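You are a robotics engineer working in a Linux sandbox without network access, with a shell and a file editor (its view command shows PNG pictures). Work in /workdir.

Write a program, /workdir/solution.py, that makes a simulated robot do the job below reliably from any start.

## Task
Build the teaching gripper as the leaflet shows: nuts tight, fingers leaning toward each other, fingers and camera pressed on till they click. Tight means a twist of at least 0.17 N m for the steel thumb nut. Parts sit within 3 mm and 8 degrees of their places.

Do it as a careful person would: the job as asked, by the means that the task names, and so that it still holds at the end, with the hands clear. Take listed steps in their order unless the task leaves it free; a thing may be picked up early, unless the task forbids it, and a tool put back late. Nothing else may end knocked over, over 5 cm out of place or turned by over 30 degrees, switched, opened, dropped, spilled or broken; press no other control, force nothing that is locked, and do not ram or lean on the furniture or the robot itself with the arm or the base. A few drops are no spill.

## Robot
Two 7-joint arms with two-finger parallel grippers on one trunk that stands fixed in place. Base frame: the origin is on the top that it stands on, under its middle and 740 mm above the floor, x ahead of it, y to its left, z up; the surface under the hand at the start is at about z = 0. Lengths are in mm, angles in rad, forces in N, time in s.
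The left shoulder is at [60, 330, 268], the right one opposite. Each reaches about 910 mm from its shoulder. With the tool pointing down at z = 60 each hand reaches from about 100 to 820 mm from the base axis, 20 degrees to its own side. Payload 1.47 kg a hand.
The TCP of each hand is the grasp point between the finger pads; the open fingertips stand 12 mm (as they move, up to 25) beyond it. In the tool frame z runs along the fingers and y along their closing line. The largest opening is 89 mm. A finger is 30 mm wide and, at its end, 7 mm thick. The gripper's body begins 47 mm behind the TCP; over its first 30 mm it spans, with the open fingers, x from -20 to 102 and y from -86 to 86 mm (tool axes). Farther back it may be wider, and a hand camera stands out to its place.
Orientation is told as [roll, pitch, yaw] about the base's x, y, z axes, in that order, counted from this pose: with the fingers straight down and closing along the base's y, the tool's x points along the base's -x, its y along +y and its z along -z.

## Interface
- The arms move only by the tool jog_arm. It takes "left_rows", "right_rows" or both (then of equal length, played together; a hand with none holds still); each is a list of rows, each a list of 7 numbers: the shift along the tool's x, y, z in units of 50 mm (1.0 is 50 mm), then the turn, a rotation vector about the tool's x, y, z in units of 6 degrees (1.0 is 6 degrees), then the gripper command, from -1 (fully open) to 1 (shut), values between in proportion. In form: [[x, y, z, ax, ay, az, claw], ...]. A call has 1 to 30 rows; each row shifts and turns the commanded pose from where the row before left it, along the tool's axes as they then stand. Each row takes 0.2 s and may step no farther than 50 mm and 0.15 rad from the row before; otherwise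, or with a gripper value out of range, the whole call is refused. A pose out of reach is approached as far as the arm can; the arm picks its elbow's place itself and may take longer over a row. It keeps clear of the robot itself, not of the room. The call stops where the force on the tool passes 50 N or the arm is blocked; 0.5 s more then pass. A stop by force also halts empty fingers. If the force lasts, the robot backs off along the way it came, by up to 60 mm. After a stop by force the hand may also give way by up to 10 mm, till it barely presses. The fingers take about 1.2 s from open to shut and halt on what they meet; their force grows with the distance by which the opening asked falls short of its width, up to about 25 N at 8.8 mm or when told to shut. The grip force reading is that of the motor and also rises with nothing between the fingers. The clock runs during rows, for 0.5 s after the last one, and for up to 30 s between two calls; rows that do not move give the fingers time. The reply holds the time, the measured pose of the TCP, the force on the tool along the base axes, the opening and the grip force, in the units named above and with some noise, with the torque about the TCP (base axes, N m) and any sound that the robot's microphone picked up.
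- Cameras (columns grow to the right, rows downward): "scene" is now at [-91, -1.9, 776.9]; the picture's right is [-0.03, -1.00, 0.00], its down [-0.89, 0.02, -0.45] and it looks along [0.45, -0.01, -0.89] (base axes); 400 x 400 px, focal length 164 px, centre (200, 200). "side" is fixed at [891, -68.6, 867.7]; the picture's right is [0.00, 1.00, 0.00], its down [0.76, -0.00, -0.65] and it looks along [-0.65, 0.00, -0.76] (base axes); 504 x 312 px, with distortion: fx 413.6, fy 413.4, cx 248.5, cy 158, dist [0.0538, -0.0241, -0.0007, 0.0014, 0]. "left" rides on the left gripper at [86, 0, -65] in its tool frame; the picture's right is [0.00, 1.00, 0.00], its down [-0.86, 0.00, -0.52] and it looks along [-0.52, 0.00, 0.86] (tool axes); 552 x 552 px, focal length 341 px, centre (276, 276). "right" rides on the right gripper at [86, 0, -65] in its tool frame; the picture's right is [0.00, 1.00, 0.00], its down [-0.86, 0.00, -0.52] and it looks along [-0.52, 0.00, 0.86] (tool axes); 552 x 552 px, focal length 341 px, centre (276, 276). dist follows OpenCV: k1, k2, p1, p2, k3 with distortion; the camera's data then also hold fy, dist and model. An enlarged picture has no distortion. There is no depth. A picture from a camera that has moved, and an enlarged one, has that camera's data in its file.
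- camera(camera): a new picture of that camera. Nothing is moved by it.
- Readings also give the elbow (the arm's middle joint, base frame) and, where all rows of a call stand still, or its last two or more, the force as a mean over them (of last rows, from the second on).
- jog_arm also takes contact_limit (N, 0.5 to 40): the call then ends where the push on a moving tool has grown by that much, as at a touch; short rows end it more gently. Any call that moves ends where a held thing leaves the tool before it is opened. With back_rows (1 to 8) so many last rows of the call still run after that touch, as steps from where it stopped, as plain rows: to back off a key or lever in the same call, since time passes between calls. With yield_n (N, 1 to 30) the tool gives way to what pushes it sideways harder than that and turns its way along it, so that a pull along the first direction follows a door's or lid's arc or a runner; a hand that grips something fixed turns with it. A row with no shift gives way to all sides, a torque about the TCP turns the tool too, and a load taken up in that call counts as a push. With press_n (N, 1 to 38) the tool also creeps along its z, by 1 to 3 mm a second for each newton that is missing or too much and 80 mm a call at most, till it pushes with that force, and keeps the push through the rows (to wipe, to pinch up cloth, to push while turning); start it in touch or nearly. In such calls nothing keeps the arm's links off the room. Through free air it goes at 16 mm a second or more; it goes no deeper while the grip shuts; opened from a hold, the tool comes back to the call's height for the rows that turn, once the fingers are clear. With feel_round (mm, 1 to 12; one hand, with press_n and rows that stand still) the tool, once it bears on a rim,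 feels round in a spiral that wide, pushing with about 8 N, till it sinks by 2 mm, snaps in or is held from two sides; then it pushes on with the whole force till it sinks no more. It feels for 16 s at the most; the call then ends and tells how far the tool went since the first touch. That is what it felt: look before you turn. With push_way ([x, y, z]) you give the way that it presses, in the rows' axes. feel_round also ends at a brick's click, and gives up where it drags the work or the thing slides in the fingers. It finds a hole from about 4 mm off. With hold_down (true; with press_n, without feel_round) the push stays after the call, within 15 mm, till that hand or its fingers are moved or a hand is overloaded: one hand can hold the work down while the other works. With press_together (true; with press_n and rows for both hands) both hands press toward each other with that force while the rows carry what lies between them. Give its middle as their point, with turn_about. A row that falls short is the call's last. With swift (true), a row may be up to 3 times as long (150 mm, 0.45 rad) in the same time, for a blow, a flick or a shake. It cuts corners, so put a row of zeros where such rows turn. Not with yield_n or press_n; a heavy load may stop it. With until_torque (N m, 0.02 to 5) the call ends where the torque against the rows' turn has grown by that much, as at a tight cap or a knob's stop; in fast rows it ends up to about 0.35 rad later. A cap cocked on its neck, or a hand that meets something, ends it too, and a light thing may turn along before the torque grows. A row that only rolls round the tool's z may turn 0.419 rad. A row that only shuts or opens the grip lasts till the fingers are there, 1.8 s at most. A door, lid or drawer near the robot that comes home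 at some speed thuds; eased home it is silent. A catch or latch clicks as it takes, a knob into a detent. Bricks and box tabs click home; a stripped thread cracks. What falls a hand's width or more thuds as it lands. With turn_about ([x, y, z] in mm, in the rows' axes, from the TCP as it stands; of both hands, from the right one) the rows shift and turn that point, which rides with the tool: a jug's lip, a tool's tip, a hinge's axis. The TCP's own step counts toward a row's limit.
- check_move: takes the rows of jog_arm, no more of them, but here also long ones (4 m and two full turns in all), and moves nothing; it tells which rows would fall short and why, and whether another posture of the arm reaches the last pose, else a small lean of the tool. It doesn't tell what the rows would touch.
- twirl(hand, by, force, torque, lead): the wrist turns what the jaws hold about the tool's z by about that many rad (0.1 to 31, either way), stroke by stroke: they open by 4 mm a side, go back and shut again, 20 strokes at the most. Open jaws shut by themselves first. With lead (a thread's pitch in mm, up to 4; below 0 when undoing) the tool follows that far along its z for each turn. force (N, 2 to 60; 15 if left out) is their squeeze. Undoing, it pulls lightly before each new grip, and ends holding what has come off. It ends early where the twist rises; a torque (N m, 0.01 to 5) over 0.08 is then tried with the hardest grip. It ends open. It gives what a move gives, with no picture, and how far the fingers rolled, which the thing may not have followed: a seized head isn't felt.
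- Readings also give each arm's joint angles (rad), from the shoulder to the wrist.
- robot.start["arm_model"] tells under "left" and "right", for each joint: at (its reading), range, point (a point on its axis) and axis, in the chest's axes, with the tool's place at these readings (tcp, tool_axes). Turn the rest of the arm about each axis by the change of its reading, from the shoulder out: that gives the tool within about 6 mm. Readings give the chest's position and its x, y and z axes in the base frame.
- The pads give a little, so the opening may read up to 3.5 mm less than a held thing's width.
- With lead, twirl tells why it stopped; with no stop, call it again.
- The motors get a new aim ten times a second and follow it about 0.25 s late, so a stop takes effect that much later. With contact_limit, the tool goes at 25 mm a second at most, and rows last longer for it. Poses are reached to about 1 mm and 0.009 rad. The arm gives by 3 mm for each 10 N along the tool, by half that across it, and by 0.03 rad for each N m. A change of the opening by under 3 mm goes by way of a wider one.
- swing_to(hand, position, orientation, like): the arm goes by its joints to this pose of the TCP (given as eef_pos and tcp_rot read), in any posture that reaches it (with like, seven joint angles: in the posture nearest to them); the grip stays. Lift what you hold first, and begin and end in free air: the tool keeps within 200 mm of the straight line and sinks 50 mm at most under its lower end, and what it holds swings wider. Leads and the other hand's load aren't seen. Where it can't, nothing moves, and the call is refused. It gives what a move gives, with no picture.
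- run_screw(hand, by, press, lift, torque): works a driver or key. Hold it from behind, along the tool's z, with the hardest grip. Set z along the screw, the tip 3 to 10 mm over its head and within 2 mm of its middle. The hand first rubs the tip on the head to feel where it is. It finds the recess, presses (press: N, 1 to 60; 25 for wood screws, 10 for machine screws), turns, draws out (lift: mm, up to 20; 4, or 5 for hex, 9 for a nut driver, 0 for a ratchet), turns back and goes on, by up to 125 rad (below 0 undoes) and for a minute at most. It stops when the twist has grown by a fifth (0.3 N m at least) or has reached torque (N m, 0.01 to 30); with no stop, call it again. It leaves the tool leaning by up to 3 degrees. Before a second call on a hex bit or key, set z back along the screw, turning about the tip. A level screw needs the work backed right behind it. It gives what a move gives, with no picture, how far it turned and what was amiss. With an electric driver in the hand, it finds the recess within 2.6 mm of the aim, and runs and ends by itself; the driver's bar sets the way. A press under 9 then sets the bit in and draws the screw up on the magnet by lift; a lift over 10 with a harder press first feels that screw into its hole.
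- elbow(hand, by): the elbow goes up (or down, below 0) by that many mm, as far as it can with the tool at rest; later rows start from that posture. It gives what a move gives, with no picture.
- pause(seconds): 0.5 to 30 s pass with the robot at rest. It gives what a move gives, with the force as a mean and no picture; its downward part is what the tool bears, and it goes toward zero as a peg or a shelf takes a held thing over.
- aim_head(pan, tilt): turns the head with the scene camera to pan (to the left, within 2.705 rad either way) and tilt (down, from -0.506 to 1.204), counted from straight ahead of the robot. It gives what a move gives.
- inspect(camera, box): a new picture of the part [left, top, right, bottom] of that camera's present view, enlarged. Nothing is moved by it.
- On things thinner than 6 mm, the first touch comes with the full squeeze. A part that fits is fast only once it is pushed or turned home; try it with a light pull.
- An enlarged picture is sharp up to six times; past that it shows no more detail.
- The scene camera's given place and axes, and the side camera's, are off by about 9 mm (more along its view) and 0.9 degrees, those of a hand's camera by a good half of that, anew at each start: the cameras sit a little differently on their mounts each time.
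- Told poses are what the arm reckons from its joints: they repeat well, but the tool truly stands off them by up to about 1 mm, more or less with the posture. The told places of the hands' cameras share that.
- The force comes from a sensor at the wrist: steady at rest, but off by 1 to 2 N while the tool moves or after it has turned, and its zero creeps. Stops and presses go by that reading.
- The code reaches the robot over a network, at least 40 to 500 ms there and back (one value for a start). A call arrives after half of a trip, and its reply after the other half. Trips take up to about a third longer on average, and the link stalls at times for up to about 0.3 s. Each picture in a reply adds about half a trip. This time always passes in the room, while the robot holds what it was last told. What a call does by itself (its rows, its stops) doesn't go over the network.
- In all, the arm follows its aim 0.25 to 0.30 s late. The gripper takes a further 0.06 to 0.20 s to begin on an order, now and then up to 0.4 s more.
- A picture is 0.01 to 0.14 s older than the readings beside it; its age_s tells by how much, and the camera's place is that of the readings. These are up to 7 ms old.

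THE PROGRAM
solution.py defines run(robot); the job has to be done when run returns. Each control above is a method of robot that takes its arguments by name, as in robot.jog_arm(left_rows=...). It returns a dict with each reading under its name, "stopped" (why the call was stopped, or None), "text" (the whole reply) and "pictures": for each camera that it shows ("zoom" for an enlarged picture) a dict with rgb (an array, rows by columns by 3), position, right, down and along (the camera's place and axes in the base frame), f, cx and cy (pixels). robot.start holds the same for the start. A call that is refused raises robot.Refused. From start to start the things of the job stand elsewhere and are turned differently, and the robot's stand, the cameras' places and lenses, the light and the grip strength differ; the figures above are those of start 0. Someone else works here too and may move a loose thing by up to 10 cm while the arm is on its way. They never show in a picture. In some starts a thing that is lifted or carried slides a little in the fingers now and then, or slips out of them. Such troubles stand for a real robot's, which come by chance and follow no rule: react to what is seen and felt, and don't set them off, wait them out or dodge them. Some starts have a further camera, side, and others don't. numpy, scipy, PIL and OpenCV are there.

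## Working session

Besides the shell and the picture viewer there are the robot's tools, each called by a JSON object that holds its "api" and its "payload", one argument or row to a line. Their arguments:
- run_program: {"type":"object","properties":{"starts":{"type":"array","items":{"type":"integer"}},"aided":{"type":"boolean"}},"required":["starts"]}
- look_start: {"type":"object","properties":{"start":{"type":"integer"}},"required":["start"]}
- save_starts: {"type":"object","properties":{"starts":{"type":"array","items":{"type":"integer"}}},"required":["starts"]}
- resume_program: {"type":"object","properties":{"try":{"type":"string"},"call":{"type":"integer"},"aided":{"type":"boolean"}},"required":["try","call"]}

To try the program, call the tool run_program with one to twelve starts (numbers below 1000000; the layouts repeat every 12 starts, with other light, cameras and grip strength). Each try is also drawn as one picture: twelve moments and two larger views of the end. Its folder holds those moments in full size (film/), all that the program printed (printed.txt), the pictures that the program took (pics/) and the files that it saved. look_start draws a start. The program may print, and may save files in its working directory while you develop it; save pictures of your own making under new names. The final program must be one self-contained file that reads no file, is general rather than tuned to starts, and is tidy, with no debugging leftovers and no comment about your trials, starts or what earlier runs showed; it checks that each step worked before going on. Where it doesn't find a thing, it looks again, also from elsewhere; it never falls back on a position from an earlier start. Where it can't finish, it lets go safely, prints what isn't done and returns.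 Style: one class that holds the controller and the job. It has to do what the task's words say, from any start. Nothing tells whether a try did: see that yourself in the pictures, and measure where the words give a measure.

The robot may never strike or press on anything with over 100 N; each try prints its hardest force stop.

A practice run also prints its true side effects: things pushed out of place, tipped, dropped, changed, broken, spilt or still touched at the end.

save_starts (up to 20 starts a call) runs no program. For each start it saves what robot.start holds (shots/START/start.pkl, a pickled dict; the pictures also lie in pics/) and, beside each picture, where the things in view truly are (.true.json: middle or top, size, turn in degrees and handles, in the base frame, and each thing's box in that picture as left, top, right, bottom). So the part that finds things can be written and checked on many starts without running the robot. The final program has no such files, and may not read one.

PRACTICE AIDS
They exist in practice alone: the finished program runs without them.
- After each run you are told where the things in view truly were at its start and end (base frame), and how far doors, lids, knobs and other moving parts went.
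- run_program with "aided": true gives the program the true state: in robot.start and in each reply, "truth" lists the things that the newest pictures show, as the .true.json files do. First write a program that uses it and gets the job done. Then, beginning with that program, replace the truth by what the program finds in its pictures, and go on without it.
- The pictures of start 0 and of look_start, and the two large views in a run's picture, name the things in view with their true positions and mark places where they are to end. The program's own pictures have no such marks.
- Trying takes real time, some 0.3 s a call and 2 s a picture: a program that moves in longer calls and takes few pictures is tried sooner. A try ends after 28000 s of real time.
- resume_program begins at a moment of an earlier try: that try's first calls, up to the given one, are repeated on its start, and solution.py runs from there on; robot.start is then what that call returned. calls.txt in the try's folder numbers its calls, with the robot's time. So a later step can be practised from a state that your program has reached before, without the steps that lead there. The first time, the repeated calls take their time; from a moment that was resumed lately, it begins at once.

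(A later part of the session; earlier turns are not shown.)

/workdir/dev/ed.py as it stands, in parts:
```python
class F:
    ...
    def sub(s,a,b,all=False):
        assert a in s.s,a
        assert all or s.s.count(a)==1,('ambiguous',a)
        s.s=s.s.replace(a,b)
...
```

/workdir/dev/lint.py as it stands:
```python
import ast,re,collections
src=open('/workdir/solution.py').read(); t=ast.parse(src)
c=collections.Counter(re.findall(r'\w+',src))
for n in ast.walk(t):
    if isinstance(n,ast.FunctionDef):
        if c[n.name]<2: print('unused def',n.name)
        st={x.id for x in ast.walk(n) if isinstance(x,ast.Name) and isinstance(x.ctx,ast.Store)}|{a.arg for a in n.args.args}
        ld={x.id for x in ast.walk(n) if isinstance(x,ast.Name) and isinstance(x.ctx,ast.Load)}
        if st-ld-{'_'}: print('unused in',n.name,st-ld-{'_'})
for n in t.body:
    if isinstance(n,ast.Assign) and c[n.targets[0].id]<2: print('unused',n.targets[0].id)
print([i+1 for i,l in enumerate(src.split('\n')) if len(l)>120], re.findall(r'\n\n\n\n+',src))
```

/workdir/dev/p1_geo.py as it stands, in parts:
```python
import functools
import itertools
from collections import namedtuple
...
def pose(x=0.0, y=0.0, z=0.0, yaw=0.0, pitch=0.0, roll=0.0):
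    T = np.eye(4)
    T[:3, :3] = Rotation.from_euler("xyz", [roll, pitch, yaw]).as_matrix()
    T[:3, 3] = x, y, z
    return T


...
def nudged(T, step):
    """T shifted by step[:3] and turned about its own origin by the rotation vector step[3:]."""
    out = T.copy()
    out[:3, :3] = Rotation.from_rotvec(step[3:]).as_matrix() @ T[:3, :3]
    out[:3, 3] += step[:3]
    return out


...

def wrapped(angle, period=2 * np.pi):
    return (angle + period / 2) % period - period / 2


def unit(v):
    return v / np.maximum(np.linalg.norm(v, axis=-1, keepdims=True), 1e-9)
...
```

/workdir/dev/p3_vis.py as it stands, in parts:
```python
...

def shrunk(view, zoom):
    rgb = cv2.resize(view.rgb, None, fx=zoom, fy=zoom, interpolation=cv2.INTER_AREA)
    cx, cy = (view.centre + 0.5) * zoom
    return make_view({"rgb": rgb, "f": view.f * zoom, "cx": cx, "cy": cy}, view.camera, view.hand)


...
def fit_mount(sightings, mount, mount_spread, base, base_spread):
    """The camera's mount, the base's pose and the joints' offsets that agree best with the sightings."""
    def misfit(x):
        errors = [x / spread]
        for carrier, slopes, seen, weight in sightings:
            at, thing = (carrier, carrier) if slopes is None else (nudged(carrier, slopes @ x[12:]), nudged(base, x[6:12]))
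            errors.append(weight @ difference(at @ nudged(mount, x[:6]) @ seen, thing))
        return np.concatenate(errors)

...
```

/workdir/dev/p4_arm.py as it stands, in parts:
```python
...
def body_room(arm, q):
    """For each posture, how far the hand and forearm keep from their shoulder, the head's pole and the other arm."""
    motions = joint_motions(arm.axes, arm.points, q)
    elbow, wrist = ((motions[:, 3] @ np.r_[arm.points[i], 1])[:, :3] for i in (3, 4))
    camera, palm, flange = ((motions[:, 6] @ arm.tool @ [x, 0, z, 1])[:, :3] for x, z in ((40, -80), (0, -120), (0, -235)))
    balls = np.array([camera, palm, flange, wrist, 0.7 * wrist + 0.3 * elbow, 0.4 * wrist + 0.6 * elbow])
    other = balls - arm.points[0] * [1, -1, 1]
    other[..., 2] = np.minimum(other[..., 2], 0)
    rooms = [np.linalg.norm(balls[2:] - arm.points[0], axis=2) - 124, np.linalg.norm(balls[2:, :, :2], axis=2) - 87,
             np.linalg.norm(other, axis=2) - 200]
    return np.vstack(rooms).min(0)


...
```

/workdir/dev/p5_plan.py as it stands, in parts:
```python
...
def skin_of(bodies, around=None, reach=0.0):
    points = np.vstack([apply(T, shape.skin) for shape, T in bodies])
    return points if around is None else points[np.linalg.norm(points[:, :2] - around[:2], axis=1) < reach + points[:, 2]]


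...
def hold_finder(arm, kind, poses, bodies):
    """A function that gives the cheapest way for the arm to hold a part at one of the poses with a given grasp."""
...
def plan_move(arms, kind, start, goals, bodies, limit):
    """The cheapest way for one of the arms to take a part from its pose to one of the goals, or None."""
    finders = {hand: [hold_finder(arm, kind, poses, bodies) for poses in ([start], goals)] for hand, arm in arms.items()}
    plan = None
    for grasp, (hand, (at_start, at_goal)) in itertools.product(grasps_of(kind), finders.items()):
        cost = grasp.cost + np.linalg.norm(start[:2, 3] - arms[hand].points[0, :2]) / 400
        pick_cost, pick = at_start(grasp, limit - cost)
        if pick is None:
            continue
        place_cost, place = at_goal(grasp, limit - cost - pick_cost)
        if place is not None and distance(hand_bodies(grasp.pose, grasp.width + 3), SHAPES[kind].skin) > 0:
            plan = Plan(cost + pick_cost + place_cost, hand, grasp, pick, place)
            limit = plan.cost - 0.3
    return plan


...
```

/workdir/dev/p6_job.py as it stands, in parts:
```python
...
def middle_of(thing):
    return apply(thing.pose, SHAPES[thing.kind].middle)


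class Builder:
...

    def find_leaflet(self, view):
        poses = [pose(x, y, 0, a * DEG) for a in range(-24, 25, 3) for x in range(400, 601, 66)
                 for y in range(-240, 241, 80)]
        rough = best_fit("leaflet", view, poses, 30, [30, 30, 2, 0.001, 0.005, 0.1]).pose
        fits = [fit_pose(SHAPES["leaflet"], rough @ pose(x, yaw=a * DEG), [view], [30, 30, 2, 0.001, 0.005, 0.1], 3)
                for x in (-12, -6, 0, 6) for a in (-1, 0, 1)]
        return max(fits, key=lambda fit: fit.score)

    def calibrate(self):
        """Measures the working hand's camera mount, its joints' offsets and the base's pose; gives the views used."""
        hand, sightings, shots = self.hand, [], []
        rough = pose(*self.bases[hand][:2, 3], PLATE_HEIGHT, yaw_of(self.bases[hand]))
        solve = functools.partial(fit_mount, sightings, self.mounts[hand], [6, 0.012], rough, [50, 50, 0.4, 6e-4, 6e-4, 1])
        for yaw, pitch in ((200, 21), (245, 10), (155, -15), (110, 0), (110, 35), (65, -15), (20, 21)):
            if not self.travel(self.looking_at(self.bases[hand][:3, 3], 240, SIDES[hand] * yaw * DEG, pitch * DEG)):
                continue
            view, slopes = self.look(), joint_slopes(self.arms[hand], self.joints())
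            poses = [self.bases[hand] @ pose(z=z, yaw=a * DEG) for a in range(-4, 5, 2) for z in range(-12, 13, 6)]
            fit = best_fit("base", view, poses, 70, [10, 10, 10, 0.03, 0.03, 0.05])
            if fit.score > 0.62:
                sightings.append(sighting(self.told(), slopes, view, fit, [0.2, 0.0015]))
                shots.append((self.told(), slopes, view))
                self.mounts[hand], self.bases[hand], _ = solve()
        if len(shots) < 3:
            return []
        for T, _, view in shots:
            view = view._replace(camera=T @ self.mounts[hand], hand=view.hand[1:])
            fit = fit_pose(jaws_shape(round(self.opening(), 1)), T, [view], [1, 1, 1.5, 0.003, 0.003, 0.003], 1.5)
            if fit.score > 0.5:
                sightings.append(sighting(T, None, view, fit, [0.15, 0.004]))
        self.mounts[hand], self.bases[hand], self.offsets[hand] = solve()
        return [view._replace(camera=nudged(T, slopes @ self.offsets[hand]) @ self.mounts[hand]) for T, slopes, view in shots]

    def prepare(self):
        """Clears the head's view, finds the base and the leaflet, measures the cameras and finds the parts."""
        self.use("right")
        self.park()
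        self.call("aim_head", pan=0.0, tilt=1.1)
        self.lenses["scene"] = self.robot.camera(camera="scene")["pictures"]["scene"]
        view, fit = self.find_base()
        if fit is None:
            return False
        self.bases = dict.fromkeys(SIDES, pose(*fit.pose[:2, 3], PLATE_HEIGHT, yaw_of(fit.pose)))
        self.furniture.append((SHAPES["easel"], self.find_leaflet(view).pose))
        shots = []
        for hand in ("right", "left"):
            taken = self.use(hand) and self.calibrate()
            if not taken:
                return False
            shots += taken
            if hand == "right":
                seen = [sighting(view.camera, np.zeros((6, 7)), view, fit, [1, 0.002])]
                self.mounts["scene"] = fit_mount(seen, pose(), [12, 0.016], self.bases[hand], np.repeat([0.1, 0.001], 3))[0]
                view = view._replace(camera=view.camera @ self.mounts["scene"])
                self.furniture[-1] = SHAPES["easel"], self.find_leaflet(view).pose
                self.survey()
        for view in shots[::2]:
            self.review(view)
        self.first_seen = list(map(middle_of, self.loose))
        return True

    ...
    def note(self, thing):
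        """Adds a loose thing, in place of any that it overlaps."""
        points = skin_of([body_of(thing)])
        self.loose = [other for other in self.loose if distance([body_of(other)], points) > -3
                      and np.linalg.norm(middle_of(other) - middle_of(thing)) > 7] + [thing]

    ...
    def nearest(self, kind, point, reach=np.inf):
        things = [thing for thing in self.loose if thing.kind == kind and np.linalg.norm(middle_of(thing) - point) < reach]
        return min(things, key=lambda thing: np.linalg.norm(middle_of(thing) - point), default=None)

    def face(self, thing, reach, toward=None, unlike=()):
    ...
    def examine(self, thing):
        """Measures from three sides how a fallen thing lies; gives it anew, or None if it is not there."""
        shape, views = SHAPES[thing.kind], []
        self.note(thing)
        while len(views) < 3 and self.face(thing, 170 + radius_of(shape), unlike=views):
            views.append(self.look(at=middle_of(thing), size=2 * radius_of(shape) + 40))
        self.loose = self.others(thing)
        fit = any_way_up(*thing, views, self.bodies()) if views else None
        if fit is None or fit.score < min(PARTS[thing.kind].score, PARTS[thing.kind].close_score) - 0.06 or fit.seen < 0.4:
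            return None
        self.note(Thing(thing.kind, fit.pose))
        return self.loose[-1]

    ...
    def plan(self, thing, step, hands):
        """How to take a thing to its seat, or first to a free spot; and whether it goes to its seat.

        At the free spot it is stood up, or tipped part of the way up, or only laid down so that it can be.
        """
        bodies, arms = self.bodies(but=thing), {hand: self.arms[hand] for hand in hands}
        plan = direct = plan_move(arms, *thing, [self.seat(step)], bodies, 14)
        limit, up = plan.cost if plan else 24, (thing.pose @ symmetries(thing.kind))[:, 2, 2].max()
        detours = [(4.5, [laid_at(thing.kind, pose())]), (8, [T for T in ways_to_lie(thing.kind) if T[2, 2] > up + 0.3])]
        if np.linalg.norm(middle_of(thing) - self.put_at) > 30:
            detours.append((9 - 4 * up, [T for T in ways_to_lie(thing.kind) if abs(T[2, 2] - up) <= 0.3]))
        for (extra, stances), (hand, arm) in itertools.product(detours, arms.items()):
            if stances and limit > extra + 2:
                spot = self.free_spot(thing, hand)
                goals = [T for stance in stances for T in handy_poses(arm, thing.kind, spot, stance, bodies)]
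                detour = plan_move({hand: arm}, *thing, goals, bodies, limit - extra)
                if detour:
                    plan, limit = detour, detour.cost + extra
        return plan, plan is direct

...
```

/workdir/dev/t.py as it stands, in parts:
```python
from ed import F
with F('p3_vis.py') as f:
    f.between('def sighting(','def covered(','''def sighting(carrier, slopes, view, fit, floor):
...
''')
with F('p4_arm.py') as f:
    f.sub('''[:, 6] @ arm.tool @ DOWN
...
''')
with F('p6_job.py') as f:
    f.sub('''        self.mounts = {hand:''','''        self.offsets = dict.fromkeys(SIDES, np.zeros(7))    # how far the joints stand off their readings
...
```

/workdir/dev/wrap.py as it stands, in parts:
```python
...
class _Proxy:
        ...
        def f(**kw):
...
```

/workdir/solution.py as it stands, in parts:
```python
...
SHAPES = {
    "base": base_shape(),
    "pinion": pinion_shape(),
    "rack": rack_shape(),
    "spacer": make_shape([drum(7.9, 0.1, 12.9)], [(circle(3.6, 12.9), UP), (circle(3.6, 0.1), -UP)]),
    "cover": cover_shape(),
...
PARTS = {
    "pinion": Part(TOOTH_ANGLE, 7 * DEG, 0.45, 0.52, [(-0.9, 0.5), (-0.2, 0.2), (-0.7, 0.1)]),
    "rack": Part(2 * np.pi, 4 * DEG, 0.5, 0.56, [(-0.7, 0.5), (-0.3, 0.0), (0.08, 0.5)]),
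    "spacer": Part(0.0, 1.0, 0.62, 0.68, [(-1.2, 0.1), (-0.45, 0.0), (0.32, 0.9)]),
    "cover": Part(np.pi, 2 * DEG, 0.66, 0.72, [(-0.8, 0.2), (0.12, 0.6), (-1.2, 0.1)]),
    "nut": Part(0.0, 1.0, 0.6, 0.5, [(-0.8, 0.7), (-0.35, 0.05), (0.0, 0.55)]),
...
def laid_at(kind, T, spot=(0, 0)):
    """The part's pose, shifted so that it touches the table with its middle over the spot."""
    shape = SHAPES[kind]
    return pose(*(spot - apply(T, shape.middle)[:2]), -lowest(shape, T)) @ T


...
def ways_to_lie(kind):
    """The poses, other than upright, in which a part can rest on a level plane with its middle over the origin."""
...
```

```bash
cd /workdir/dev && python - <<'EOF'
from ed import F
with F('p1_geo.py') as f:
    f.sub('''def wrapped(angle, period=2 * np.pi):
    return (angle + period / 2) % period - period / 2


''','')
    f.sub('import functools\n','''"""Builds the teaching gripper in the leaflet's order.

The parts are found, and measured in the jaws and in their seats, by fitting their edges to the pictures.
Each one is lowered by touch and then checked by sight; one that was moved or has fallen is looked for anew.
"""
import functools
''')
with F('p3_vis.py') as f:
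    f.sub('''            at, thing = (carrier, carrier) if slopes is None else (nudged(carrier, slopes @ x[12:]), nudged(base, x[6:12]))
''','''            at = carrier if slopes is None else nudged(carrier, slopes @ x[12:])
            thing = carrier if slopes is None else nudged(base, x[6:12])
''')
with F('p4_arm.py') as f:
    f.sub('''    camera, palm, flange = ((motions[:, 6] @ arm.tool @ [x, 0, z, 1])[:, :3] for x, z in ((40, -80), (0, -120), (0, -235)))
''','''    camera, palm, flange = ((motions[:, 6] @ arm.tool @ [x, 0, z, 1])[:, :3]
                            for x, z in ((40, -80), (0, -120), (0, -235)))
''')
with F('p5_plan.py') as f:
    f.sub('''    return points if around is None else points[np.linalg.norm(points[:, :2] - around[:2], axis=1) < reach + points[:, 2]]
''','''    if around is None:
        return points
    return points[np.linalg.norm(points[:, :2] - around[:2], axis=1) < reach + points[:, 2]]
''')
    f.sub('''    finders = {hand: [hold_finder(arm, kind, poses, bodies) for poses in ([start], goals)] for hand, arm in arms.items()}
''','''    finders = {hand: [hold_finder(arm, kind, poses, bodies) for poses in ([start], goals)]
               for hand, arm in arms.items()}
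''')
with F('p6_job.py') as f:
    f.sub('''        solve = functools.partial(fit_mount, sightings, self.mounts[hand], [6, 0.012], rough, [50, 50, 0.4, 6e-4, 6e-4, 1])
''','''        level = [50, 50, 0.4, 6e-4, 6e-4, 1]
        solve = functools.partial(fit_mount, sightings, self.mounts[hand], [6, 0.012], rough, level)
''')
    f.sub('''        return [view._replace(camera=nudged(T, slopes @ self.offsets[hand]) @ self.mounts[hand]) for T, slopes, view in shots]
''','''        return [view._replace(camera=nudged(T, slopes @ self.offsets[hand]) @ self.mounts[hand])
                for T, slopes, view in shots]
''')
    f.sub('''                self.mounts["scene"] = fit_mount(seen, pose(), [12, 0.016], self.bases[hand], np.repeat([0.1, 0.001], 3))[0]
''','''                known = np.repeat([0.1, 0.001], 3)
                self.mounts["scene"] = fit_mount(seen, pose(), [12, 0.016], self.bases[hand], known)[0]
''')
    f.sub('''        things = [thing for thing in self.loose if thing.kind == kind and np.linalg.norm(middle_of(thing) - point) < reach]
        return min(things, key=lambda thing: np.linalg.norm(middle_of(thing) - point), default=None)
''','''        def away(thing):
            return np.linalg.norm(middle_of(thing) - point)

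        things = [thing for thing in self.loose if thing.kind == kind and away(thing) < reach]
        return min(things, key=away, default=None)
''')
    f.sub('''        shape, views = SHAPES[thing.kind], []
        self.note(thing)''','''        shape, part, views = SHAPES[thing.kind], PARTS[thing.kind], []
        self.note(thing)''')
    f.sub('min(PARTS[thing.kind].score, PARTS[thing.kind].close_score)','min(part.score, part.close_score)')
    f.sub('''        detours = [(4.5, [laid_at(thing.kind, pose())]), (8, [T for T in ways_to_lie(thing.kind) if T[2, 2] > up + 0.3])]
''','''        detours = [(4.5, [laid_at(thing.kind, pose())]),
                   (8, [T for T in ways_to_lie(thing.kind) if T[2, 2] > up + 0.3])]
''')
s=open('p6_job.py').read()
a=s.index('    def find_leaflet'); b=s.index('    def calibrate')
import textwrap
fn=textwrap.dedent(s[a:b]).replace('(self, view)','(view)')
open('p6_job.py','w').write((s[:a]+s[b:]).replace('self.find_leaflet','find_leaflet'))
with F('p3_vis.py') as f: f.sub('def shrunk(view, zoom):',fn+'\ndef shrunk(view, zoom):')
EOF
python mk.py final; python lint.py; grep -n "find_leaflet" -A1 ../solution.py | head -12; cp ../solution.py final_a.py
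```

```text
unused def run
unused def __init__
[] []
581:def find_leaflet(view):
582-    poses = [pose(x, y, 0, a * DEG) for a in range(-24, 25, 3) for x in range(400, 601, 66)
--
1398:        self.furniture.append((SHAPES["easel"], find_leaflet(view).pose))
1399-        shots = []
--
1410:                self.furniture[-1] = SHAPES["easel"], find_leaflet(view).pose
1411-                self.survey()
```

{"api": "run_program", "payload": {
  "starts": [88,89,90,91,92,93,94,95,96,97,98,99]
}}

```text
start 88: the program ran to its end; ended at 1949 s after 576 calls; force stops 0; side effects: none; picture: runs/024_start88/film.png
truly, at the start (base frame, mm): brass pinion middle [223.0, 102.0, 6.0], turned -57.0 degrees; toothed rack middle [221.0, 266.0, 20.0], turned -87.0 degrees; toothed rack middle [295.0, 281.0, 20.0], turned -78.0 degrees; spacer middle [161.0, -172.0, 7.0], turned -108.0 degrees; spacer middle [85.0, -94.0, 7.0], turned -92.0 degrees; spacer middle [390.0, -38.0, 7.0], turned -91.0 degrees; spacer middle [269.0, -262.0, 7.0], turned -82.0 degrees; slotted cover middle [437.0, -306.0, 19.0], turned -98.0 degrees; rubber tip middle [167.0, -3.0, 12.0], turned -56.0 degrees; rubber tip middle [259.0, -66.0, 12.0], turned -110.0 degrees; steel thumb nut middle [199.0, -287.0, 8.0], turned -74.0 degrees; steel thumb nut middle [140.0, -239.0, 8.0], turned -92.0 degrees; steel thumb nut middle [349.0, -256.0, 8.0], turned -76.0 degrees; steel thumb nut middle [349.0, -316.0, 8.0], turned -85.0 degrees; gripper finger middle [435.0, 66.0, 34.0], turned -77.0 degrees; gripper finger middle [434.0, 201.0, 34.0], turned -119.0 degrees
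truly, at the end (base frame, mm): brass pinion middle [330.0, 0.0, 51.0], turned -37.0 degrees; toothed rack middle [343.0, 14.0, 65.0], turned 90.0 degrees; toothed rack middle [317.0, -14.0, 65.0], turned -90.0 degrees; spacer middle [303.0, -93.0, 51.0], turned 104.0 degrees; spacer middle [358.0, 93.0, 51.0], turned -33.0 degrees; spacer middle [303.0, 93.0, 51.0], turned 75.0 degrees; spacer middle [357.0, -93.0, 51.0], turned -133.0 degrees; slotted cover middle [330.0, -1.0, 60.0], turned -90.0 degrees; rubber tip middle [330.0, -37.0, 133.0], turned 90.0 degrees; rubber tip middle [330.0, 37.0, 133.0], turned -90.0 degrees; steel thumb nut middle [357.0, -93.0, 71.0], turned -90.0 degrees; steel thumb nut middle [303.0, -93.0, 71.0], turned -128.0 degrees; steel thumb nut middle [357.0, 93.0, 71.0], turned -41.0 degrees; steel thumb nut middle [303.0, 93.0, 71.0], turned -75.0 degrees; gripper finger middle [330.0, -46.0, 105.0], turned -90.0 degrees; gripper finger middle [330.0, 46.0, 105.0], turned 90.0 degrees
The gripper is built.

start 89: the program ran to its end; ended at 2008 s after 590 calls; force stops 0; side effects: none; picture: runs/024_start89/film.png
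truly, at the start (base frame, mm): brass pinion middle [238.0, 195.0, 6.0], turned -123.0 degrees; toothed rack middle [143.0, 227.0, 20.0], turned -113.0 degrees; toothed rack middle [256.0, 290.0, 20.0], turned -123.0 degrees; spacer middle [237.0, -149.0, 7.0], turned -117.0 degrees; spacer middle [322.0, -229.0, 7.0], turned -81.0 degrees; spacer middle [276.0, -165.0, 7.0], turned -73.0 degrees; spacer middle [258.0, -231.0, 7.0], turned -61.0 degrees; slotted cover middle [407.0, -277.0, 19.0], turned -98.0 degrees; rubber tip middle [164.0, 24.0, 12.0], turned -66.0 degrees; rubber tip middle [215.0, 6.0, 12.0], turned -113.0 degrees; steel thumb nut middle [157.0, -240.0, 8.0], turned -84.0 degrees; steel thumb nut middle [194.0, -374.0, 8.0], turned -108.0 degrees; steel thumb nut middle [265.0, -278.0, 8.0], turned -72.0 degrees; steel thumb nut middle [294.0, -381.0, 8.0], turned -64.0 degrees; gripper finger middle [351.0, 258.0, 34.0], turned -62.0 degrees; gripper finger middle [494.0, 220.0, 34.0], turned -114.0 degrees
truly, at the end (base frame, mm): brass pinion middle [330.0, 0.0, 51.0], turned 143.0 degrees; toothed rack middle [343.0, 14.0, 65.0], turned 90.0 degrees; toothed rack middle [317.0, -14.0, 65.0], turned -90.0 degrees; spacer middle [304.0, 93.0, 51.0], turned -77.0 degrees; spacer middle [357.0, -93.0, 51.0], turned -137.0 degrees; spacer middle [357.0, 93.0, 51.0], turned -165.0 degrees; spacer middle [303.0, -92.0, 51.0], turned 178.0 degrees; slotted cover middle [331.0, 0.0, 60.0], turned -90.0 degrees; rubber tip middle [330.0, 37.0, 133.0], turned -90.0 degrees; rubber tip middle [330.0, -37.0, 133.0], turned 89.0 degrees; steel thumb nut middle [357.0, 93.0, 71.0], turned -167.0 degrees; steel thumb nut middle [303.0, -93.0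, 71.0], turned -87.0 degrees; steel thumb nut middle [303.0, 93.0, 71.0], turned -72.0 degrees; steel thumb nut middle [357.0, -93.0, 71.0], turned -48.0 degrees; gripper finger middle [330.0, -46.0, 105.0], turned -90.0 degrees; gripper finger middle [330.0, 46.0, 105.0], turned 90.0 degrees
The gripper is built.

start 90: the program ran to its end; ended at 2673 s after 793 calls; force stops 0; side effects: none; picture: runs/024_start90/film.png
truly, at the start (base frame, mm): brass pinion middle [166.0, 142.0, 6.0], turned -101.0 degrees; toothed rack middle [168.0, 297.0, 20.0], turned -75.0 degrees; toothed rack middle [289.0, 293.0, 20.0], turned -77.0 degrees; spacer middle [125.0, -85.0, 7.0], turned -61.0 degrees; spacer middle [224.0, -178.0, 7.0], turned -115.0 degrees; spacer middle [286.0, -114.0, 7.0], turned -77.0 degrees; spacer middle [264.0, -187.0, 7.0], turned -86.0 degrees; slotted cover middle [406.0, -328.0, 19.0], turned -83.0 degrees; rubber tip middle [228.0, -58.0, 12.0], turned -82.0 degrees; rubber tip middle [217.0, 82.0, 12.0], turned -106.0 degrees; steel thumb nut middle [124.0, -159.0, 8.0], turned -96.0 degrees; steel thumb nut middle [140.0, -211.0, 8.0], turned -118.0 degrees; steel thumb nut middle [326.0, -166.0, 8.0], turned -118.0 degrees; steel thumb nut middle [284.0, -316.0, 8.0], turned -71.0 degrees; gripper finger middle [444.0, 175.0, 34.0], turned -115.0 degrees; gripper finger middle [501.0, 266.0, 34.0], turned -59.0 degrees
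truly, at the end (base frame, mm): brass pinion middle [330.0, 0.0, 51.0], turned -65.0 degrees; toothed rack middle [343.0, 14.0, 65.0], turned 90.0 degrees; toothed rack middle [317.0, -14.0, 65.0], turned -90.0 degrees; spacer middle [357.0, 92.0, 51.0], turned -58.0 degrees; spacer middle [303.0, -93.0, 51.0], turned 140.0 degrees; spacer middle [303.0, 93.0, 51.0], turned 10.0 degrees; spacer middle [357.0, -93.0, 51.0], turned -74.0 degrees; slotted cover middle [330.0, 0.0, 60.0], turned 90.0 degrees; rubber tip middle [330.0, 36.0, 133.0], turned 90.0 degrees; rubber tip middle [331.0, -37.0, 133.0], turned 90.0 degrees; steel thumb nut middle [303.0, 93.0, 71.0], turned -133.0 degrees; steel thumb nut middle [357.0, 93.0, 71.0], turned 165.0 degrees; steel thumb nut middle [357.0, -93.0, 71.0], turned -61.0 degrees; steel thumb nut middle [303.0, -93.0, 71.0], turned -16.0 degrees; gripper finger middle [330.0, -47.0, 105.0], turned -90.0 degrees; gripper finger middle [330.0, 46.0, 105.0], turned 90.0 degrees
The gripper is built.

start 91: the program ran to its end; ended at 2047 s after 596 calls; force stops 0; side effects: none; picture: runs/024_start91/film.png
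truly, at the start (base frame, mm): brass pinion middle [241.0, 160.0, 6.0], turned -89.0 degrees; toothed rack middle [157.0, 198.0, 20.0], turned -82.0 degrees; toothed rack middle [340.0, 264.0, 20.0], turned -103.0 degrees; spacer middle [130.0, -119.0, 7.0], turned -86.0 degrees; spacer middle [334.0, -241.0, 7.0], turned -101.0 degrees; spacer middle [283.0, -149.0, 7.0], turned -84.0 degrees; spacer middle [195.0, -148.0, 7.0], turned -98.0 degrees; slotted cover middle [413.0, -252.0, 19.0], turned -93.0 degrees; rubber tip middle [225.0, -56.0, 12.0], turned -93.0 degrees; rubber tip middle [261.0, 11.0, 12.0], turned -94.0 degrees; steel thumb nut middle [141.0, -192.0, 8.0], turned -82.0 degrees; steel thumb nut middle [149.0, -348.0, 8.0], turned -75.0 degrees; steel thumb nut middle [270.0, -282.0, 8.0], turned -105.0 degrees; steel thumb nut middle [193.0, -280.0, 8.0], turned -54.0 degrees; gripper finger middle [465.0, 61.0, 34.0], turned -111.0 degrees; gripper finger middle [450.0, 198.0, 34.0], turned -79.0 degrees
truly, at the end (base frame, mm): brass pinion middle [330.0, 0.0, 51.0], turned -38.0 degrees; toothed rack middle [343.0, 13.0, 65.0], turned 90.0 degrees; toothed rack middle [317.0, -14.0, 65.0], turned -90.0 degrees; spacer middle [357.0, -93.0, 51.0], turned -56.0 degrees; spacer middle [303.0, -93.0, 51.0], turned -30.0 degrees; spacer middle [357.0, 93.0, 51.0], turned 175.0 degrees; spacer middle [303.0, 92.0, 51.0], turned -53.0 degrees; slotted cover middle [331.0, 0.0, 60.0], turned -90.0 degrees; rubber tip middle [330.0, -38.0, 133.0], turned 91.0 degrees; rubber tip middle [331.0, 36.0, 133.0], turned 91.0 degrees; steel thumb nut middle [357.0, -93.0, 71.0], turned 169.0 degrees; steel thumb nut middle [303.0, 93.0, 71.0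], turned -81.0 degrees; steel thumb nut middle [303.0, -93.0, 71.0], turned -50.0 degrees; steel thumb nut middle [357.0, 93.0, 71.0], turned -122.0 degrees; gripper finger middle [330.0, -47.0, 105.0], turned -89.0 degrees; gripper finger middle [331.0, 45.0, 105.0], turned 91.0 degrees
The gripper is built.

start 92: the program ran to its end; ended at 2367 s after 602 calls; force stops 0; side effects: none; picture: runs/024_start92/film.png
truly, at the start (base frame, mm): brass pinion middle [295.0, 75.0, 6.0], turned -114.0 degrees; toothed rack middle [100.0, 175.0, 20.0], turned -115.0 degrees; toothed rack middle [279.0, 206.0, 20.0], turned -107.0 degrees; spacer middle [164.0, -202.0, 7.0], turned -69.0 degrees; spacer middle [280.0, -234.0, 7.0], turned -98.0 degrees; spacer middle [109.0, -126.0, 7.0], turned -117.0 degrees; spacer middle [159.0, -266.0, 7.0], turned -62.0 degrees; slotted cover middle [439.0, -342.0, 19.0], turned -108.0 degrees; rubber tip middle [214.0, -95.0, 12.0], turned -68.0 degrees; rubber tip middle [202.0, 73.0, 12.0], turned -78.0 degrees; steel thumb nut middle [328.0, -259.0, 8.0], turned -60.0 degrees; steel thumb nut middle [326.0, -435.0, 8.0], turned -115.0 degrees; steel thumb nut middle [222.0, -339.0, 8.0], turned -74.0 degrees; steel thumb nut middle [265.0, -285.0, 8.0], turned -111.0 degrees; gripper finger middle [383.0, 150.0, 34.0], turned -109.0 degrees; gripper finger middle [342.0, 267.0, 34.0], turned -92.0 degrees
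truly, at the end (base frame, mm): brass pinion middle [280.0, -50.0, 51.0], turned 141.0 degrees; toothed rack middle [293.0, -37.0, 65.0], turned 90.0 degrees; toothed rack middle [267.0, -64.0, 65.0], turned -90.0 degrees; spacer middle [253.0, 43.0, 51.0], turned -51.0 degrees; spacer middle [307.0, -143.0, 51.0], turned -91.0 degrees; spacer middle [307.0, 43.0, 51.0], turned -100.0 degrees; spacer middle [253.0, -143.0, 51.0], turned -26.0 degrees; slotted cover middle [280.0, -50.0, 60.0], turned -90.0 degrees; rubber tip middle [281.0, -14.0, 133.0], turned -90.0 degrees; rubber tip middle [281.0, -87.0, 133.0], turned 90.0 degrees; steel thumb nut middle [307.0, -143.0, 71.0], turned -18.0 degrees; steel thumb nut middle [253.0, -143.0, 71.0], turned -61.0 degrees; steel thumb nut middle [307.0, 43.0, 71.0], turned -51.0 degrees; steel thumb nut middle [253.0, 43.0, 71.0], turned -87.0 degrees; gripper finger middle [280.0, -96.0, 105.0], turned -90.0 degrees; gripper finger middle [280.0, -5.0, 105.0], turned 90.0 degrees
Not done: camera

start 93: the program ran to its end; ended at 2122 s after 594 calls; force stops 0; side effects: none; picture: runs/024_start93/film.png
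truly, at the start (base frame, mm): brass pinion middle [160.0, 59.0, 6.0], turned -84.0 degrees; toothed rack middle [151.0, 246.0, 20.0], turned -82.0 degrees; toothed rack middle [340.0, 260.0, 20.0], turned -115.0 degrees; spacer middle [185.0, -147.0, 7.0], turned -92.0 degrees; spacer middle [386.0, -174.0, 7.0], turned -129.0 degrees; slotted cover middle [525.0, -286.0, 19.0], turned -85.0 degrees; rubber tip middle [262.0, 34.0, 12.0], turned -121.0 degrees; rubber tip middle [227.0, 105.0, 12.0], turned -132.0 degrees; steel thumb nut middle [204.0, -296.0, 8.0], turned -95.0 degrees; steel thumb nut middle [191.0, -343.0, 8.0], turned -107.0 degrees; steel thumb nut middle [398.0, -273.0, 8.0], turned -73.0 degrees; steel thumb nut middle [402.0, -355.0, 8.0], turned -126.0 degrees; gripper finger middle [387.0, 174.0, 34.0], turned -47.0 degrees; gripper finger middle [425.0, 265.0, 34.0], turned -106.0 degrees; wrist camera middle [395.0, 99.0, 15.0], turned -3.0 degrees; leaflet middle [584.0, 91.0, 133.0], turned -84.0 degrees
truly, at the end (base frame, mm): brass pinion middle [330.0, 0.0, 51.0], turned -39.0 degrees; toothed rack middle [343.0, 14.0, 65.0], turned 90.0 degrees; toothed rack middle [317.0, -14.0, 65.0], turned -90.0 degrees; spacer middle [357.0, 93.0, 51.0], turned -65.0 degrees; spacer middle [304.0, 93.0, 51.0], turned -24.0 degrees; slotted cover middle [330.0, 0.0, 60.0], turned -90.0 degrees; rubber tip middle [330.0, 37.0, 133.0], turned 90.0 degrees; rubber tip middle [331.0, -37.0, 133.0], turned 90.0 degrees; steel thumb nut middle [303.0, 93.0, 71.0], turned -128.0 degrees; steel thumb nut middle [357.0, 93.0, 71.0], turned -142.0 degrees; steel thumb nut middle [303.0, -93.0, 71.0], turned -42.0 degrees; steel thumb nut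 middle [357.0, -93.0, 71.0], turned -116.0 degrees; gripper finger middle [330.0, -46.0, 105.0], turned -90.0 degrees; gripper finger middle [330.0, 46.0, 105.0], turned 90.0 degrees; wrist camera middle [402.0, 0.0, 60.0], turned -90.0 degrees
The gripper is built.

start 94: the program ran to its end; ended at 2100 s after 597 calls; force stops 0; side effects: none; picture: runs/024_start94/film.png
truly, at the start (base frame, mm): brass pinion middle [161.0, 143.0, 6.0], turned -114.0 degrees; toothed rack middle [236.0, 333.0, 20.0], turned -51.0 degrees; toothed rack middle [350.0, 280.0, 20.0], turned -128.0 degrees; spacer middle [219.0, -189.0, 7.0], turned -78.0 degrees; spacer middle [352.0, -116.0, 7.0], turned -86.0 degrees; spacer middle [392.0, -79.0, 7.0], turned -80.0 degrees; spacer middle [255.0, -227.0, 7.0], turned -82.0 degrees; slotted cover middle [439.0, -302.0, 19.0], turned -97.0 degrees; rubber tip middle [220.0, -79.0, 12.0], turned -57.0 degrees; rubber tip middle [282.0, -130.0, 12.0], turned -70.0 degrees; steel thumb nut middle [322.0, -209.0, 8.0], turned -105.0 degrees; steel thumb nut middle [160.0, -353.0, 8.0], turned -125.0 degrees; steel thumb nut middle [234.0, -304.0, 8.0], turned -73.0 degrees; steel thumb nut middle [316.0, -273.0, 8.0], turned -86.0 degrees; gripper finger middle [429.0, 203.0, 34.0], turned -78.0 degrees; gripper finger middle [341.0, 149.0, 34.0], turned -90.0 degrees
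truly, at the end (base frame, mm): brass pinion middle [330.0, 0.0, 51.0], turned -89.0 degrees; toothed rack middle [343.0, 14.0, 65.0], turned 90.0 degrees; toothed rack middle [317.0, -14.0, 65.0], turned -90.0 degrees; spacer middle [303.0, -93.0, 51.0], turned -180.0 degrees; spacer middle [303.0, 93.0, 51.0], turned 77.0 degrees; spacer middle [357.0, 92.0, 51.0], turned -7.0 degrees; spacer middle [356.0, -93.0, 51.0], turned -135.0 degrees; slotted cover middle [331.0, 0.0, 60.0], turned -90.0 degrees; rubber tip middle [331.0, -38.0, 133.0], turned 90.0 degrees; rubber tip middle [331.0, 37.0, 133.0], turned 90.0 degrees; steel thumb nut middle [357.0, 93.0, 71.0], turned -79.0 degrees; steel thumb nut middle [303.0, 93.0, 71.0], turned -129.0 degrees; steel thumb nut middle [303.0, -93.0, 71.0], turned -75.0 degrees; steel thumb nut middle [357.0, -93.0, 71.0], turned -85.0 degrees; gripper finger middle [330.0, 46.0, 105.0], turned 90.0 degrees; gripper finger middle [330.0, -47.0, 105.0], turned -90.0 degrees
The gripper is built.

start 95: the program ran to its end; ended at 2131 s after 684 calls; force stops 0; side effects: none; picture: runs/024_start95/film.png
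truly, at the start (base frame, mm): brass pinion middle [224.0, 180.0, 6.0], turned -74.0 degrees; toothed rack middle [162.0, 278.0, 20.0], turned -79.0 degrees; toothed rack middle [359.0, 324.0, 20.0], turned -70.0 degrees; spacer middle [177.0, -144.0, 7.0], turned -107.0 degrees; spacer middle [274.0, -127.0, 7.0], turned -107.0 degrees; spacer middle [196.0, -47.0, 7.0], turned -118.0 degrees; spacer middle [381.0, -231.0, 7.0], turned -85.0 degrees; slotted cover middle [539.0, -239.0, 19.0], turned -60.0 degrees; rubber tip middle [310.0, 120.0, 12.0], turned -72.0 degrees; rubber tip middle [235.0, 31.0, 12.0], turned -96.0 degrees; steel thumb nut middle [377.0, -158.0, 8.0], turned -79.0 degrees; steel thumb nut middle [180.0, -333.0, 8.0], turned -101.0 degrees; steel thumb nut middle [323.0, -259.0, 8.0], turned -84.0 degrees; steel thumb nut middle [318.0, -386.0, 8.0], turned -98.0 degrees; gripper finger middle [429.0, 141.0, 34.0], turned -66.0 degrees; gripper finger middle [426.0, 198.0, 34.0], turned -81.0 degrees
truly, at the end (base frame, mm): brass pinion middle [330.0, 0.0, 51.0], turned -167.0 degrees; toothed rack middle [343.0, 13.0, 65.0], turned 90.0 degrees; toothed rack middle [317.0, -14.0, 65.0], turned -90.0 degrees; spacer middle [357.0, 93.0, 51.0], turned -67.0 degrees; spacer middle [304.0, 93.0, 51.0], turned 113.0 degrees; spacer middle [303.0, -93.0, 51.0], turned -111.0 degrees; spacer middle [357.0, -93.0, 51.0], turned -157.0 degrees; slotted cover middle [330.0, -1.0, 60.0], turned 90.0 degrees; rubber tip middle [330.0, 36.0, 133.0], turned 89.0 degrees; rubber tip middle [331.0, -37.0, 133.0], turned 91.0 degrees; steel thumb nut middle [357.0, 93.0, 71.0], turned -103.0 degrees; steel thumb nut middle [303.0, 93.0, 71.0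], turned -122.0 degrees; steel thumb nut middle [303.0, -93.0, 71.0], turned -45.0 degrees; steel thumb nut middle [357.0, -93.0, 71.0], turned -74.0 degrees; gripper finger middle [330.0, -46.0, 105.0], turned -90.0 degrees; gripper finger middle [330.0, 45.0, 105.0], turned 90.0 degrees
The gripper is built.

start 96: the program ran to its end; ended at 1932 s after 577 calls; force stops 0; side effects: none; picture: runs/024_start96/film.png
truly, at the start (base frame, mm): brass pinion middle [236.0, 118.0, 6.0], turned -108.0 degrees; toothed rack middle [250.0, 276.0, 20.0], turned -101.0 degrees; toothed rack middle [338.0, 283.0, 20.0], turned -75.0 degrees; spacer middle [219.0, -90.0, 7.0], turned -117.0 degrees; spacer middle [120.0, -188.0, 7.0], turned -117.0 degrees; spacer middle [397.0, -124.0, 7.0], turned -89.0 degrees; spacer middle [207.0, -229.0, 7.0], turned -99.0 degrees; slotted cover middle [469.0, -313.0, 19.0], turned -93.0 degrees; rubber tip middle [263.0, 14.0, 12.0], turned -63.0 degrees; rubber tip middle [210.0, 5.0, 12.0], turned -77.0 degrees; steel thumb nut middle [187.0, -294.0, 8.0], turned -122.0 degrees; steel thumb nut middle [194.0, -372.0, 8.0], turned -90.0 degrees; steel thumb nut middle [318.0, -266.0, 8.0], turned -79.0 degrees; steel thumb nut middle [275.0, -332.0, 8.0], turned -117.0 degrees; gripper finger middle [370.0, 154.0, 34.0], turned -64.0 degrees; gripper finger middle [415.0, 276.0, 34.0], turned -88.0 degrees
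truly, at the end (base frame, mm): brass pinion middle [330.0, 0.0, 51.0], turned -63.0 degrees; toothed rack middle [318.0, -15.0, 65.0], turned -90.0 degrees; toothed rack middle [343.0, 13.0, 65.0], turned 90.0 degrees; spacer middle [357.0, 93.0, 51.0], turned 114.0 degrees; spacer middle [358.0, -93.0, 51.0], turned -156.0 degrees; spacer middle [304.0, 93.0, 51.0], turned 31.0 degrees; spacer middle [303.0, -93.0, 51.0], turned -58.0 degrees; slotted cover middle [330.0, -1.0, 60.0], turned -90.0 degrees; rubber tip middle [330.0, 37.0, 133.0], turned -90.0 degrees; rubber tip middle [330.0, -38.0, 133.0], turned 90.0 degrees; steel thumb nut middle [357.0, 93.0, 71.0], turned 161.0 degrees; steel thumb nut middle [303.0, -93.0, 71.0], turned -63.0 degrees; steel thumb nut middle [303.0, 93.0, 71.0], turned -69.0 degrees; steel thumb nut middle [357.0, -93.0, 71.0], turned -122.0 degrees; gripper finger middle [331.0, 46.0, 105.0], turned 90.0 degrees; gripper finger middle [330.0, -47.0, 105.0], turned -90.0 degrees
The gripper is built.

start 97: the program ran to its end; ended at 2445 s after 719 calls; force stops 0; side effects: none; picture: runs/024_start97/film.png
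truly, at the start (base frame, mm): brass pinion middle [279.0, 158.0, 6.0], turned -103.0 degrees; toothed rack middle [206.0, 316.0, 20.0], turned -83.0 degrees; toothed rack middle [275.0, 247.0, 20.0], turned -89.0 degrees; spacer middle [100.0, -42.0, 7.0], turned -95.0 degrees; spacer middle [219.0, -187.0, 7.0], turned -77.0 degrees; spacer middle [174.0, -150.0, 7.0], turned -122.0 degrees; spacer middle [294.0, -217.0, 7.0], turned -109.0 degrees; slotted cover middle [421.0, -212.0, 19.0], turned -83.0 degrees; rubber tip middle [186.0, -77.0, 12.0], turned -74.0 degrees; rubber tip middle [241.0, -61.0, 12.0], turned -66.0 degrees; steel thumb nut middle [333.0, -174.0, 8.0], turned -126.0 degrees; steel thumb nut middle [180.0, -257.0, 8.0], turned -58.0 degrees; steel thumb nut middle [275.0, -284.0, 8.0], turned -76.0 degrees; steel thumb nut middle [195.0, -359.0, 8.0], turned -105.0 degrees; gripper finger middle [459.0, 124.0, 34.0], turned -96.0 degrees; gripper finger middle [389.0, 290.0, 34.0], turned -108.0 degrees
truly, at the end (base frame, mm): brass pinion middle [330.0, -1.0, 51.0], turned -168.0 degrees; toothed rack middle [343.0, 13.0, 65.0], turned 90.0 degrees; toothed rack middle [317.0, -14.0, 65.0], turned -90.0 degrees; spacer middle [357.0, -93.0, 51.0], turned 172.0 degrees; spacer middle [356.0, 93.0, 51.0], turned -29.0 degrees; spacer middle [303.0, 92.0, 51.0], turned -93.0 degrees; spacer middle [303.0, -93.0, 51.0], turned -42.0 degrees; slotted cover middle [330.0, 0.0, 60.0], turned -90.0 degrees; rubber tip middle [330.0, -37.0, 133.0], turned -90.0 degrees; rubber tip middle [331.0, 37.0, 133.0], turned 90.0 degrees; steel thumb nut middle [357.0, 93.0, 71.0], turned -74.0 degrees; steel thumb nut middle [303.0, -93.0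, 71.0], turned -49.0 degrees; steel thumb nut middle [303.0, 93.0, 71.0], turned -70.0 degrees; steel thumb nut middle [357.0, -93.0, 71.0], turned -90.0 degrees; gripper finger middle [330.0, -46.0, 105.0], turned -90.0 degrees; gripper finger middle [330.0, 46.0, 105.0], turned 90.0 degrees
The gripper is built.

start 98: the program ran to its end; ended at 2636 s after 682 calls; force stops 0; side effects: none; picture: runs/024_start98/film.png
truly, at the start (base frame, mm): brass pinion middle [277.0, 185.0, 6.0], turned -110.0 degrees; toothed rack middle [256.0, 327.0, 20.0], turned -74.0 degrees; toothed rack middle [365.0, 291.0, 20.0], turned -83.0 degrees; spacer middle [118.0, -107.0, 7.0], turned -72.0 degrees; spacer middle [271.0, -131.0, 7.0], turned -114.0 degrees; spacer middle [235.0, -181.0, 7.0], turned -74.0 degrees; spacer middle [215.0, -146.0, 7.0], turned -103.0 degrees; slotted cover middle [508.0, -280.0, 19.0], turned -111.0 degrees; rubber tip middle [230.0, 96.0, 12.0], turned -71.0 degrees; rubber tip middle [203.0, 13.0, 12.0], turned -67.0 degrees; steel thumb nut middle [213.0, -317.0, 8.0], turned -121.0 degrees; steel thumb nut middle [252.0, -395.0, 8.0], turned -68.0 degrees; steel thumb nut middle [361.0, -277.0, 8.0], turned -100.0 degrees; steel thumb nut middle [334.0, -339.0, 8.0], turned -77.0 degrees; gripper finger middle [313.0, 117.0, 34.0], turned -86.0 degrees; gripper finger middle [426.0, 275.0, 34.0], turned -116.0 degrees
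truly, at the end (base frame, mm): brass pinion middle [330.0, 0.0, 51.0], turned -116.0 degrees; toothed rack middle [317.0, -14.0, 65.0], turned -90.0 degrees; toothed rack middle [343.0, 14.0, 65.0], turned 90.0 degrees; spacer middle [304.0, -93.0, 51.0], turned 140.0 degrees; spacer middle [304.0, 93.0, 51.0], turned 7.0 degrees; spacer middle [357.0, -93.0, 51.0], turned -59.0 degrees; spacer middle [357.0, 93.0, 51.0], turned 89.0 degrees; slotted cover middle [330.0, 0.0, 60.0], turned -90.0 degrees; rubber tip middle [330.0, 37.0, 133.0], turned 90.0 degrees; rubber tip middle [330.0, -37.0, 133.0], turned 90.0 degrees; steel thumb nut middle [357.0, 93.0, 71.0], turned -169.0 degrees; steel thumb nut middle [303.0, 93.0, 71.0], turned -1.0 degrees; steel thumb nut middle [357.0, -93.0, 71.0], turned -95.0 degrees; steel thumb nut middle [303.0, -93.0, 71.0], turned -72.0 degrees; gripper finger middle [330.0, 46.0, 105.0], turned 90.0 degrees; gripper finger middle [330.0, -46.0, 105.0], turned -90.0 degrees
The gripper is built.

start 99: the program ran to its end; ended at 1989 s after 603 calls; force stops 0; side effects: none; picture: runs/024_start99/film.png
truly, at the start (base frame, mm): brass pinion middle [354.0, 125.0, 6.0], turned -106.0 degrees; toothed rack middle [222.0, 185.0, 20.0], turned -64.0 degrees; toothed rack middle [365.0, 263.0, 20.0], turned -86.0 degrees; spacer middle [316.0, -244.0, 7.0], turned -57.0 degrees; spacer middle [176.0, -126.0, 7.0], turned -105.0 degrees; spacer middle [157.0, -48.0, 7.0], turned -117.0 degrees; spacer middle [308.0, -168.0, 7.0], turned -63.0 degrees; slotted cover middle [453.0, -287.0, 19.0], turned -76.0 degrees; rubber tip middle [265.0, 54.0, 12.0], turned -77.0 degrees; rubber tip middle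 [247.0, 95.0, 12.0], turned -125.0 degrees; steel thumb nut middle [181.0, -293.0, 8.0], turned -63.0 degrees; steel thumb nut middle [237.0, -267.0, 8.0], turned -62.0 degrees; steel thumb nut middle [277.0, -326.0, 8.0], turned -88.0 degrees; steel thumb nut middle [258.0, -384.0, 8.0], turned -79.0 degrees; gripper finger middle [497.0, 181.0, 34.0], turned -90.0 degrees; gripper finger middle [498.0, 283.0, 34.0], turned -103.0 degrees
truly, at the end (base frame, mm): brass pinion middle [330.0, 0.0, 51.0], turned 141.0 degrees; toothed rack middle [317.0, -14.0, 65.0], turned -90.0 degrees; toothed rack middle [344.0, 13.0, 65.0], turned 90.0 degrees; spacer middle [357.0, -92.0, 51.0], turned -103.0 degrees; spacer middle [303.0, 92.0, 51.0], turned -49.0 degrees; spacer middle [303.0, -93.0, 51.0], turned -122.0 degrees; spacer middle [357.0, 93.0, 51.0], turned 177.0 degrees; slotted cover middle [331.0, 0.0, 60.0], turned 90.0 degrees; rubber tip middle [330.0, 36.0, 133.0], turned -90.0 degrees; rubber tip middle [330.0, -37.0, 133.0], turned 90.0 degrees; steel thumb nut middle [303.0, -93.0, 71.0], turned -71.0 degrees; steel thumb nut middle [303.0, 93.0, 71.0], turned -70.0 degrees; steel thumb nut middle [357.0, 93.0, 71.0], turned -67.0 degrees; steel thumb nut middle [357.0, -93.0, 71.0], turned -74.0 degrees; gripper finger middle [330.0, -46.0, 105.0], turned -90.0 degrees; gripper finger middle [331.0, 46.0, 105.0], turned 90.0 degrees
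The gripper is built.
```

```bash
cd /workdir/dev && cat > ends.py <<'EOF'
import sys,glob
from PIL import Image,ImageDraw
fs=sorted(glob.glob('/workdir/runs/'+sys.argv[1]+'/film.png'),key=lambda f:int(f.split('start')[1].split('/')[0]))
W,H=430,170
out=Image.new('RGB',(W*3,H*((len(fs)+2)//3)))
for i,f in enumerate(fs):
    im=Image.open(f).convert('RGB').crop((110,700,110+W,700+H)); ImageDraw.Draw(im).text((14,2),f.split('/')[3],fill=(0,255,255))
    out.paste(im,(i%3*W,i//3*H))
out.save('/workdir/pics/a.png')
EOF
python ends.py '024*'; ls ../runs/024_start92; ls ../runs/024_start92/pics | tail -8; tail -50 ../runs/024_start92/calls.txt | cut -c1-130
```

```text
calls.txt
film
film.png
pics
printed.txt
solution.py
649_left.json
649_left.png
652_left.json
652_left.png
655_left.json
655_left.png
659_left.json
659_left.png
553 2014.1 s jog_arm
554 2017.5 s jog_arm
555 2019.2 s jog_arm
556 2021.1 s jog_arm
557 2021.2 s inspect
558 2036.9 s check_move
559 2041.3 s jog_arm
560 2041.4 s camera
561 2062.5 s check_move
562 2065.4 s jog_arm
563 2065.6 s camera
564 2087.1 s check_move
565 2091.4 s jog_arm
566 2091.6 s camera
567 2113.3 s check_move
568 2117.6 s jog_arm
569 2117.7 s camera
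570 2139.8 s check_move
571 2143.3 s jog_arm
572 2143.4 s camera
573 2165.0 s check_move
574 2168.1 s jog_arm
575 2168.3 s camera
576 2189.6 s check_move
577 2192.5 s jog_arm
578 2192.7 s camera
579 2214.5 s check_move
580 2218.0 s jog_arm
581 2218.1 s camera
582 2240.5 s check_move
583 2243.6 s jog_arm
584 2243.7 s camera
585 2260.0 s check_move
586 2263.4 s jog_arm
587 2263.6 s camera
588 2280.9 s check_move
589 2283.8 s jog_arm
590 2283.9 s camera
591 2304.6 s check_move
592 2308.3 s jog_arm
593 2308.4 s camera
594 2325.6 s check_move
595 2329.1 s jog_arm
596 2329.2 s camera
597 2346.4 s check_move
598 2349.3 s jog_arm
599 2349.4 s camera
600 2355.8 s check_move
601 2362.5 s jog_arm
602 2367.4 s jog_arm
```

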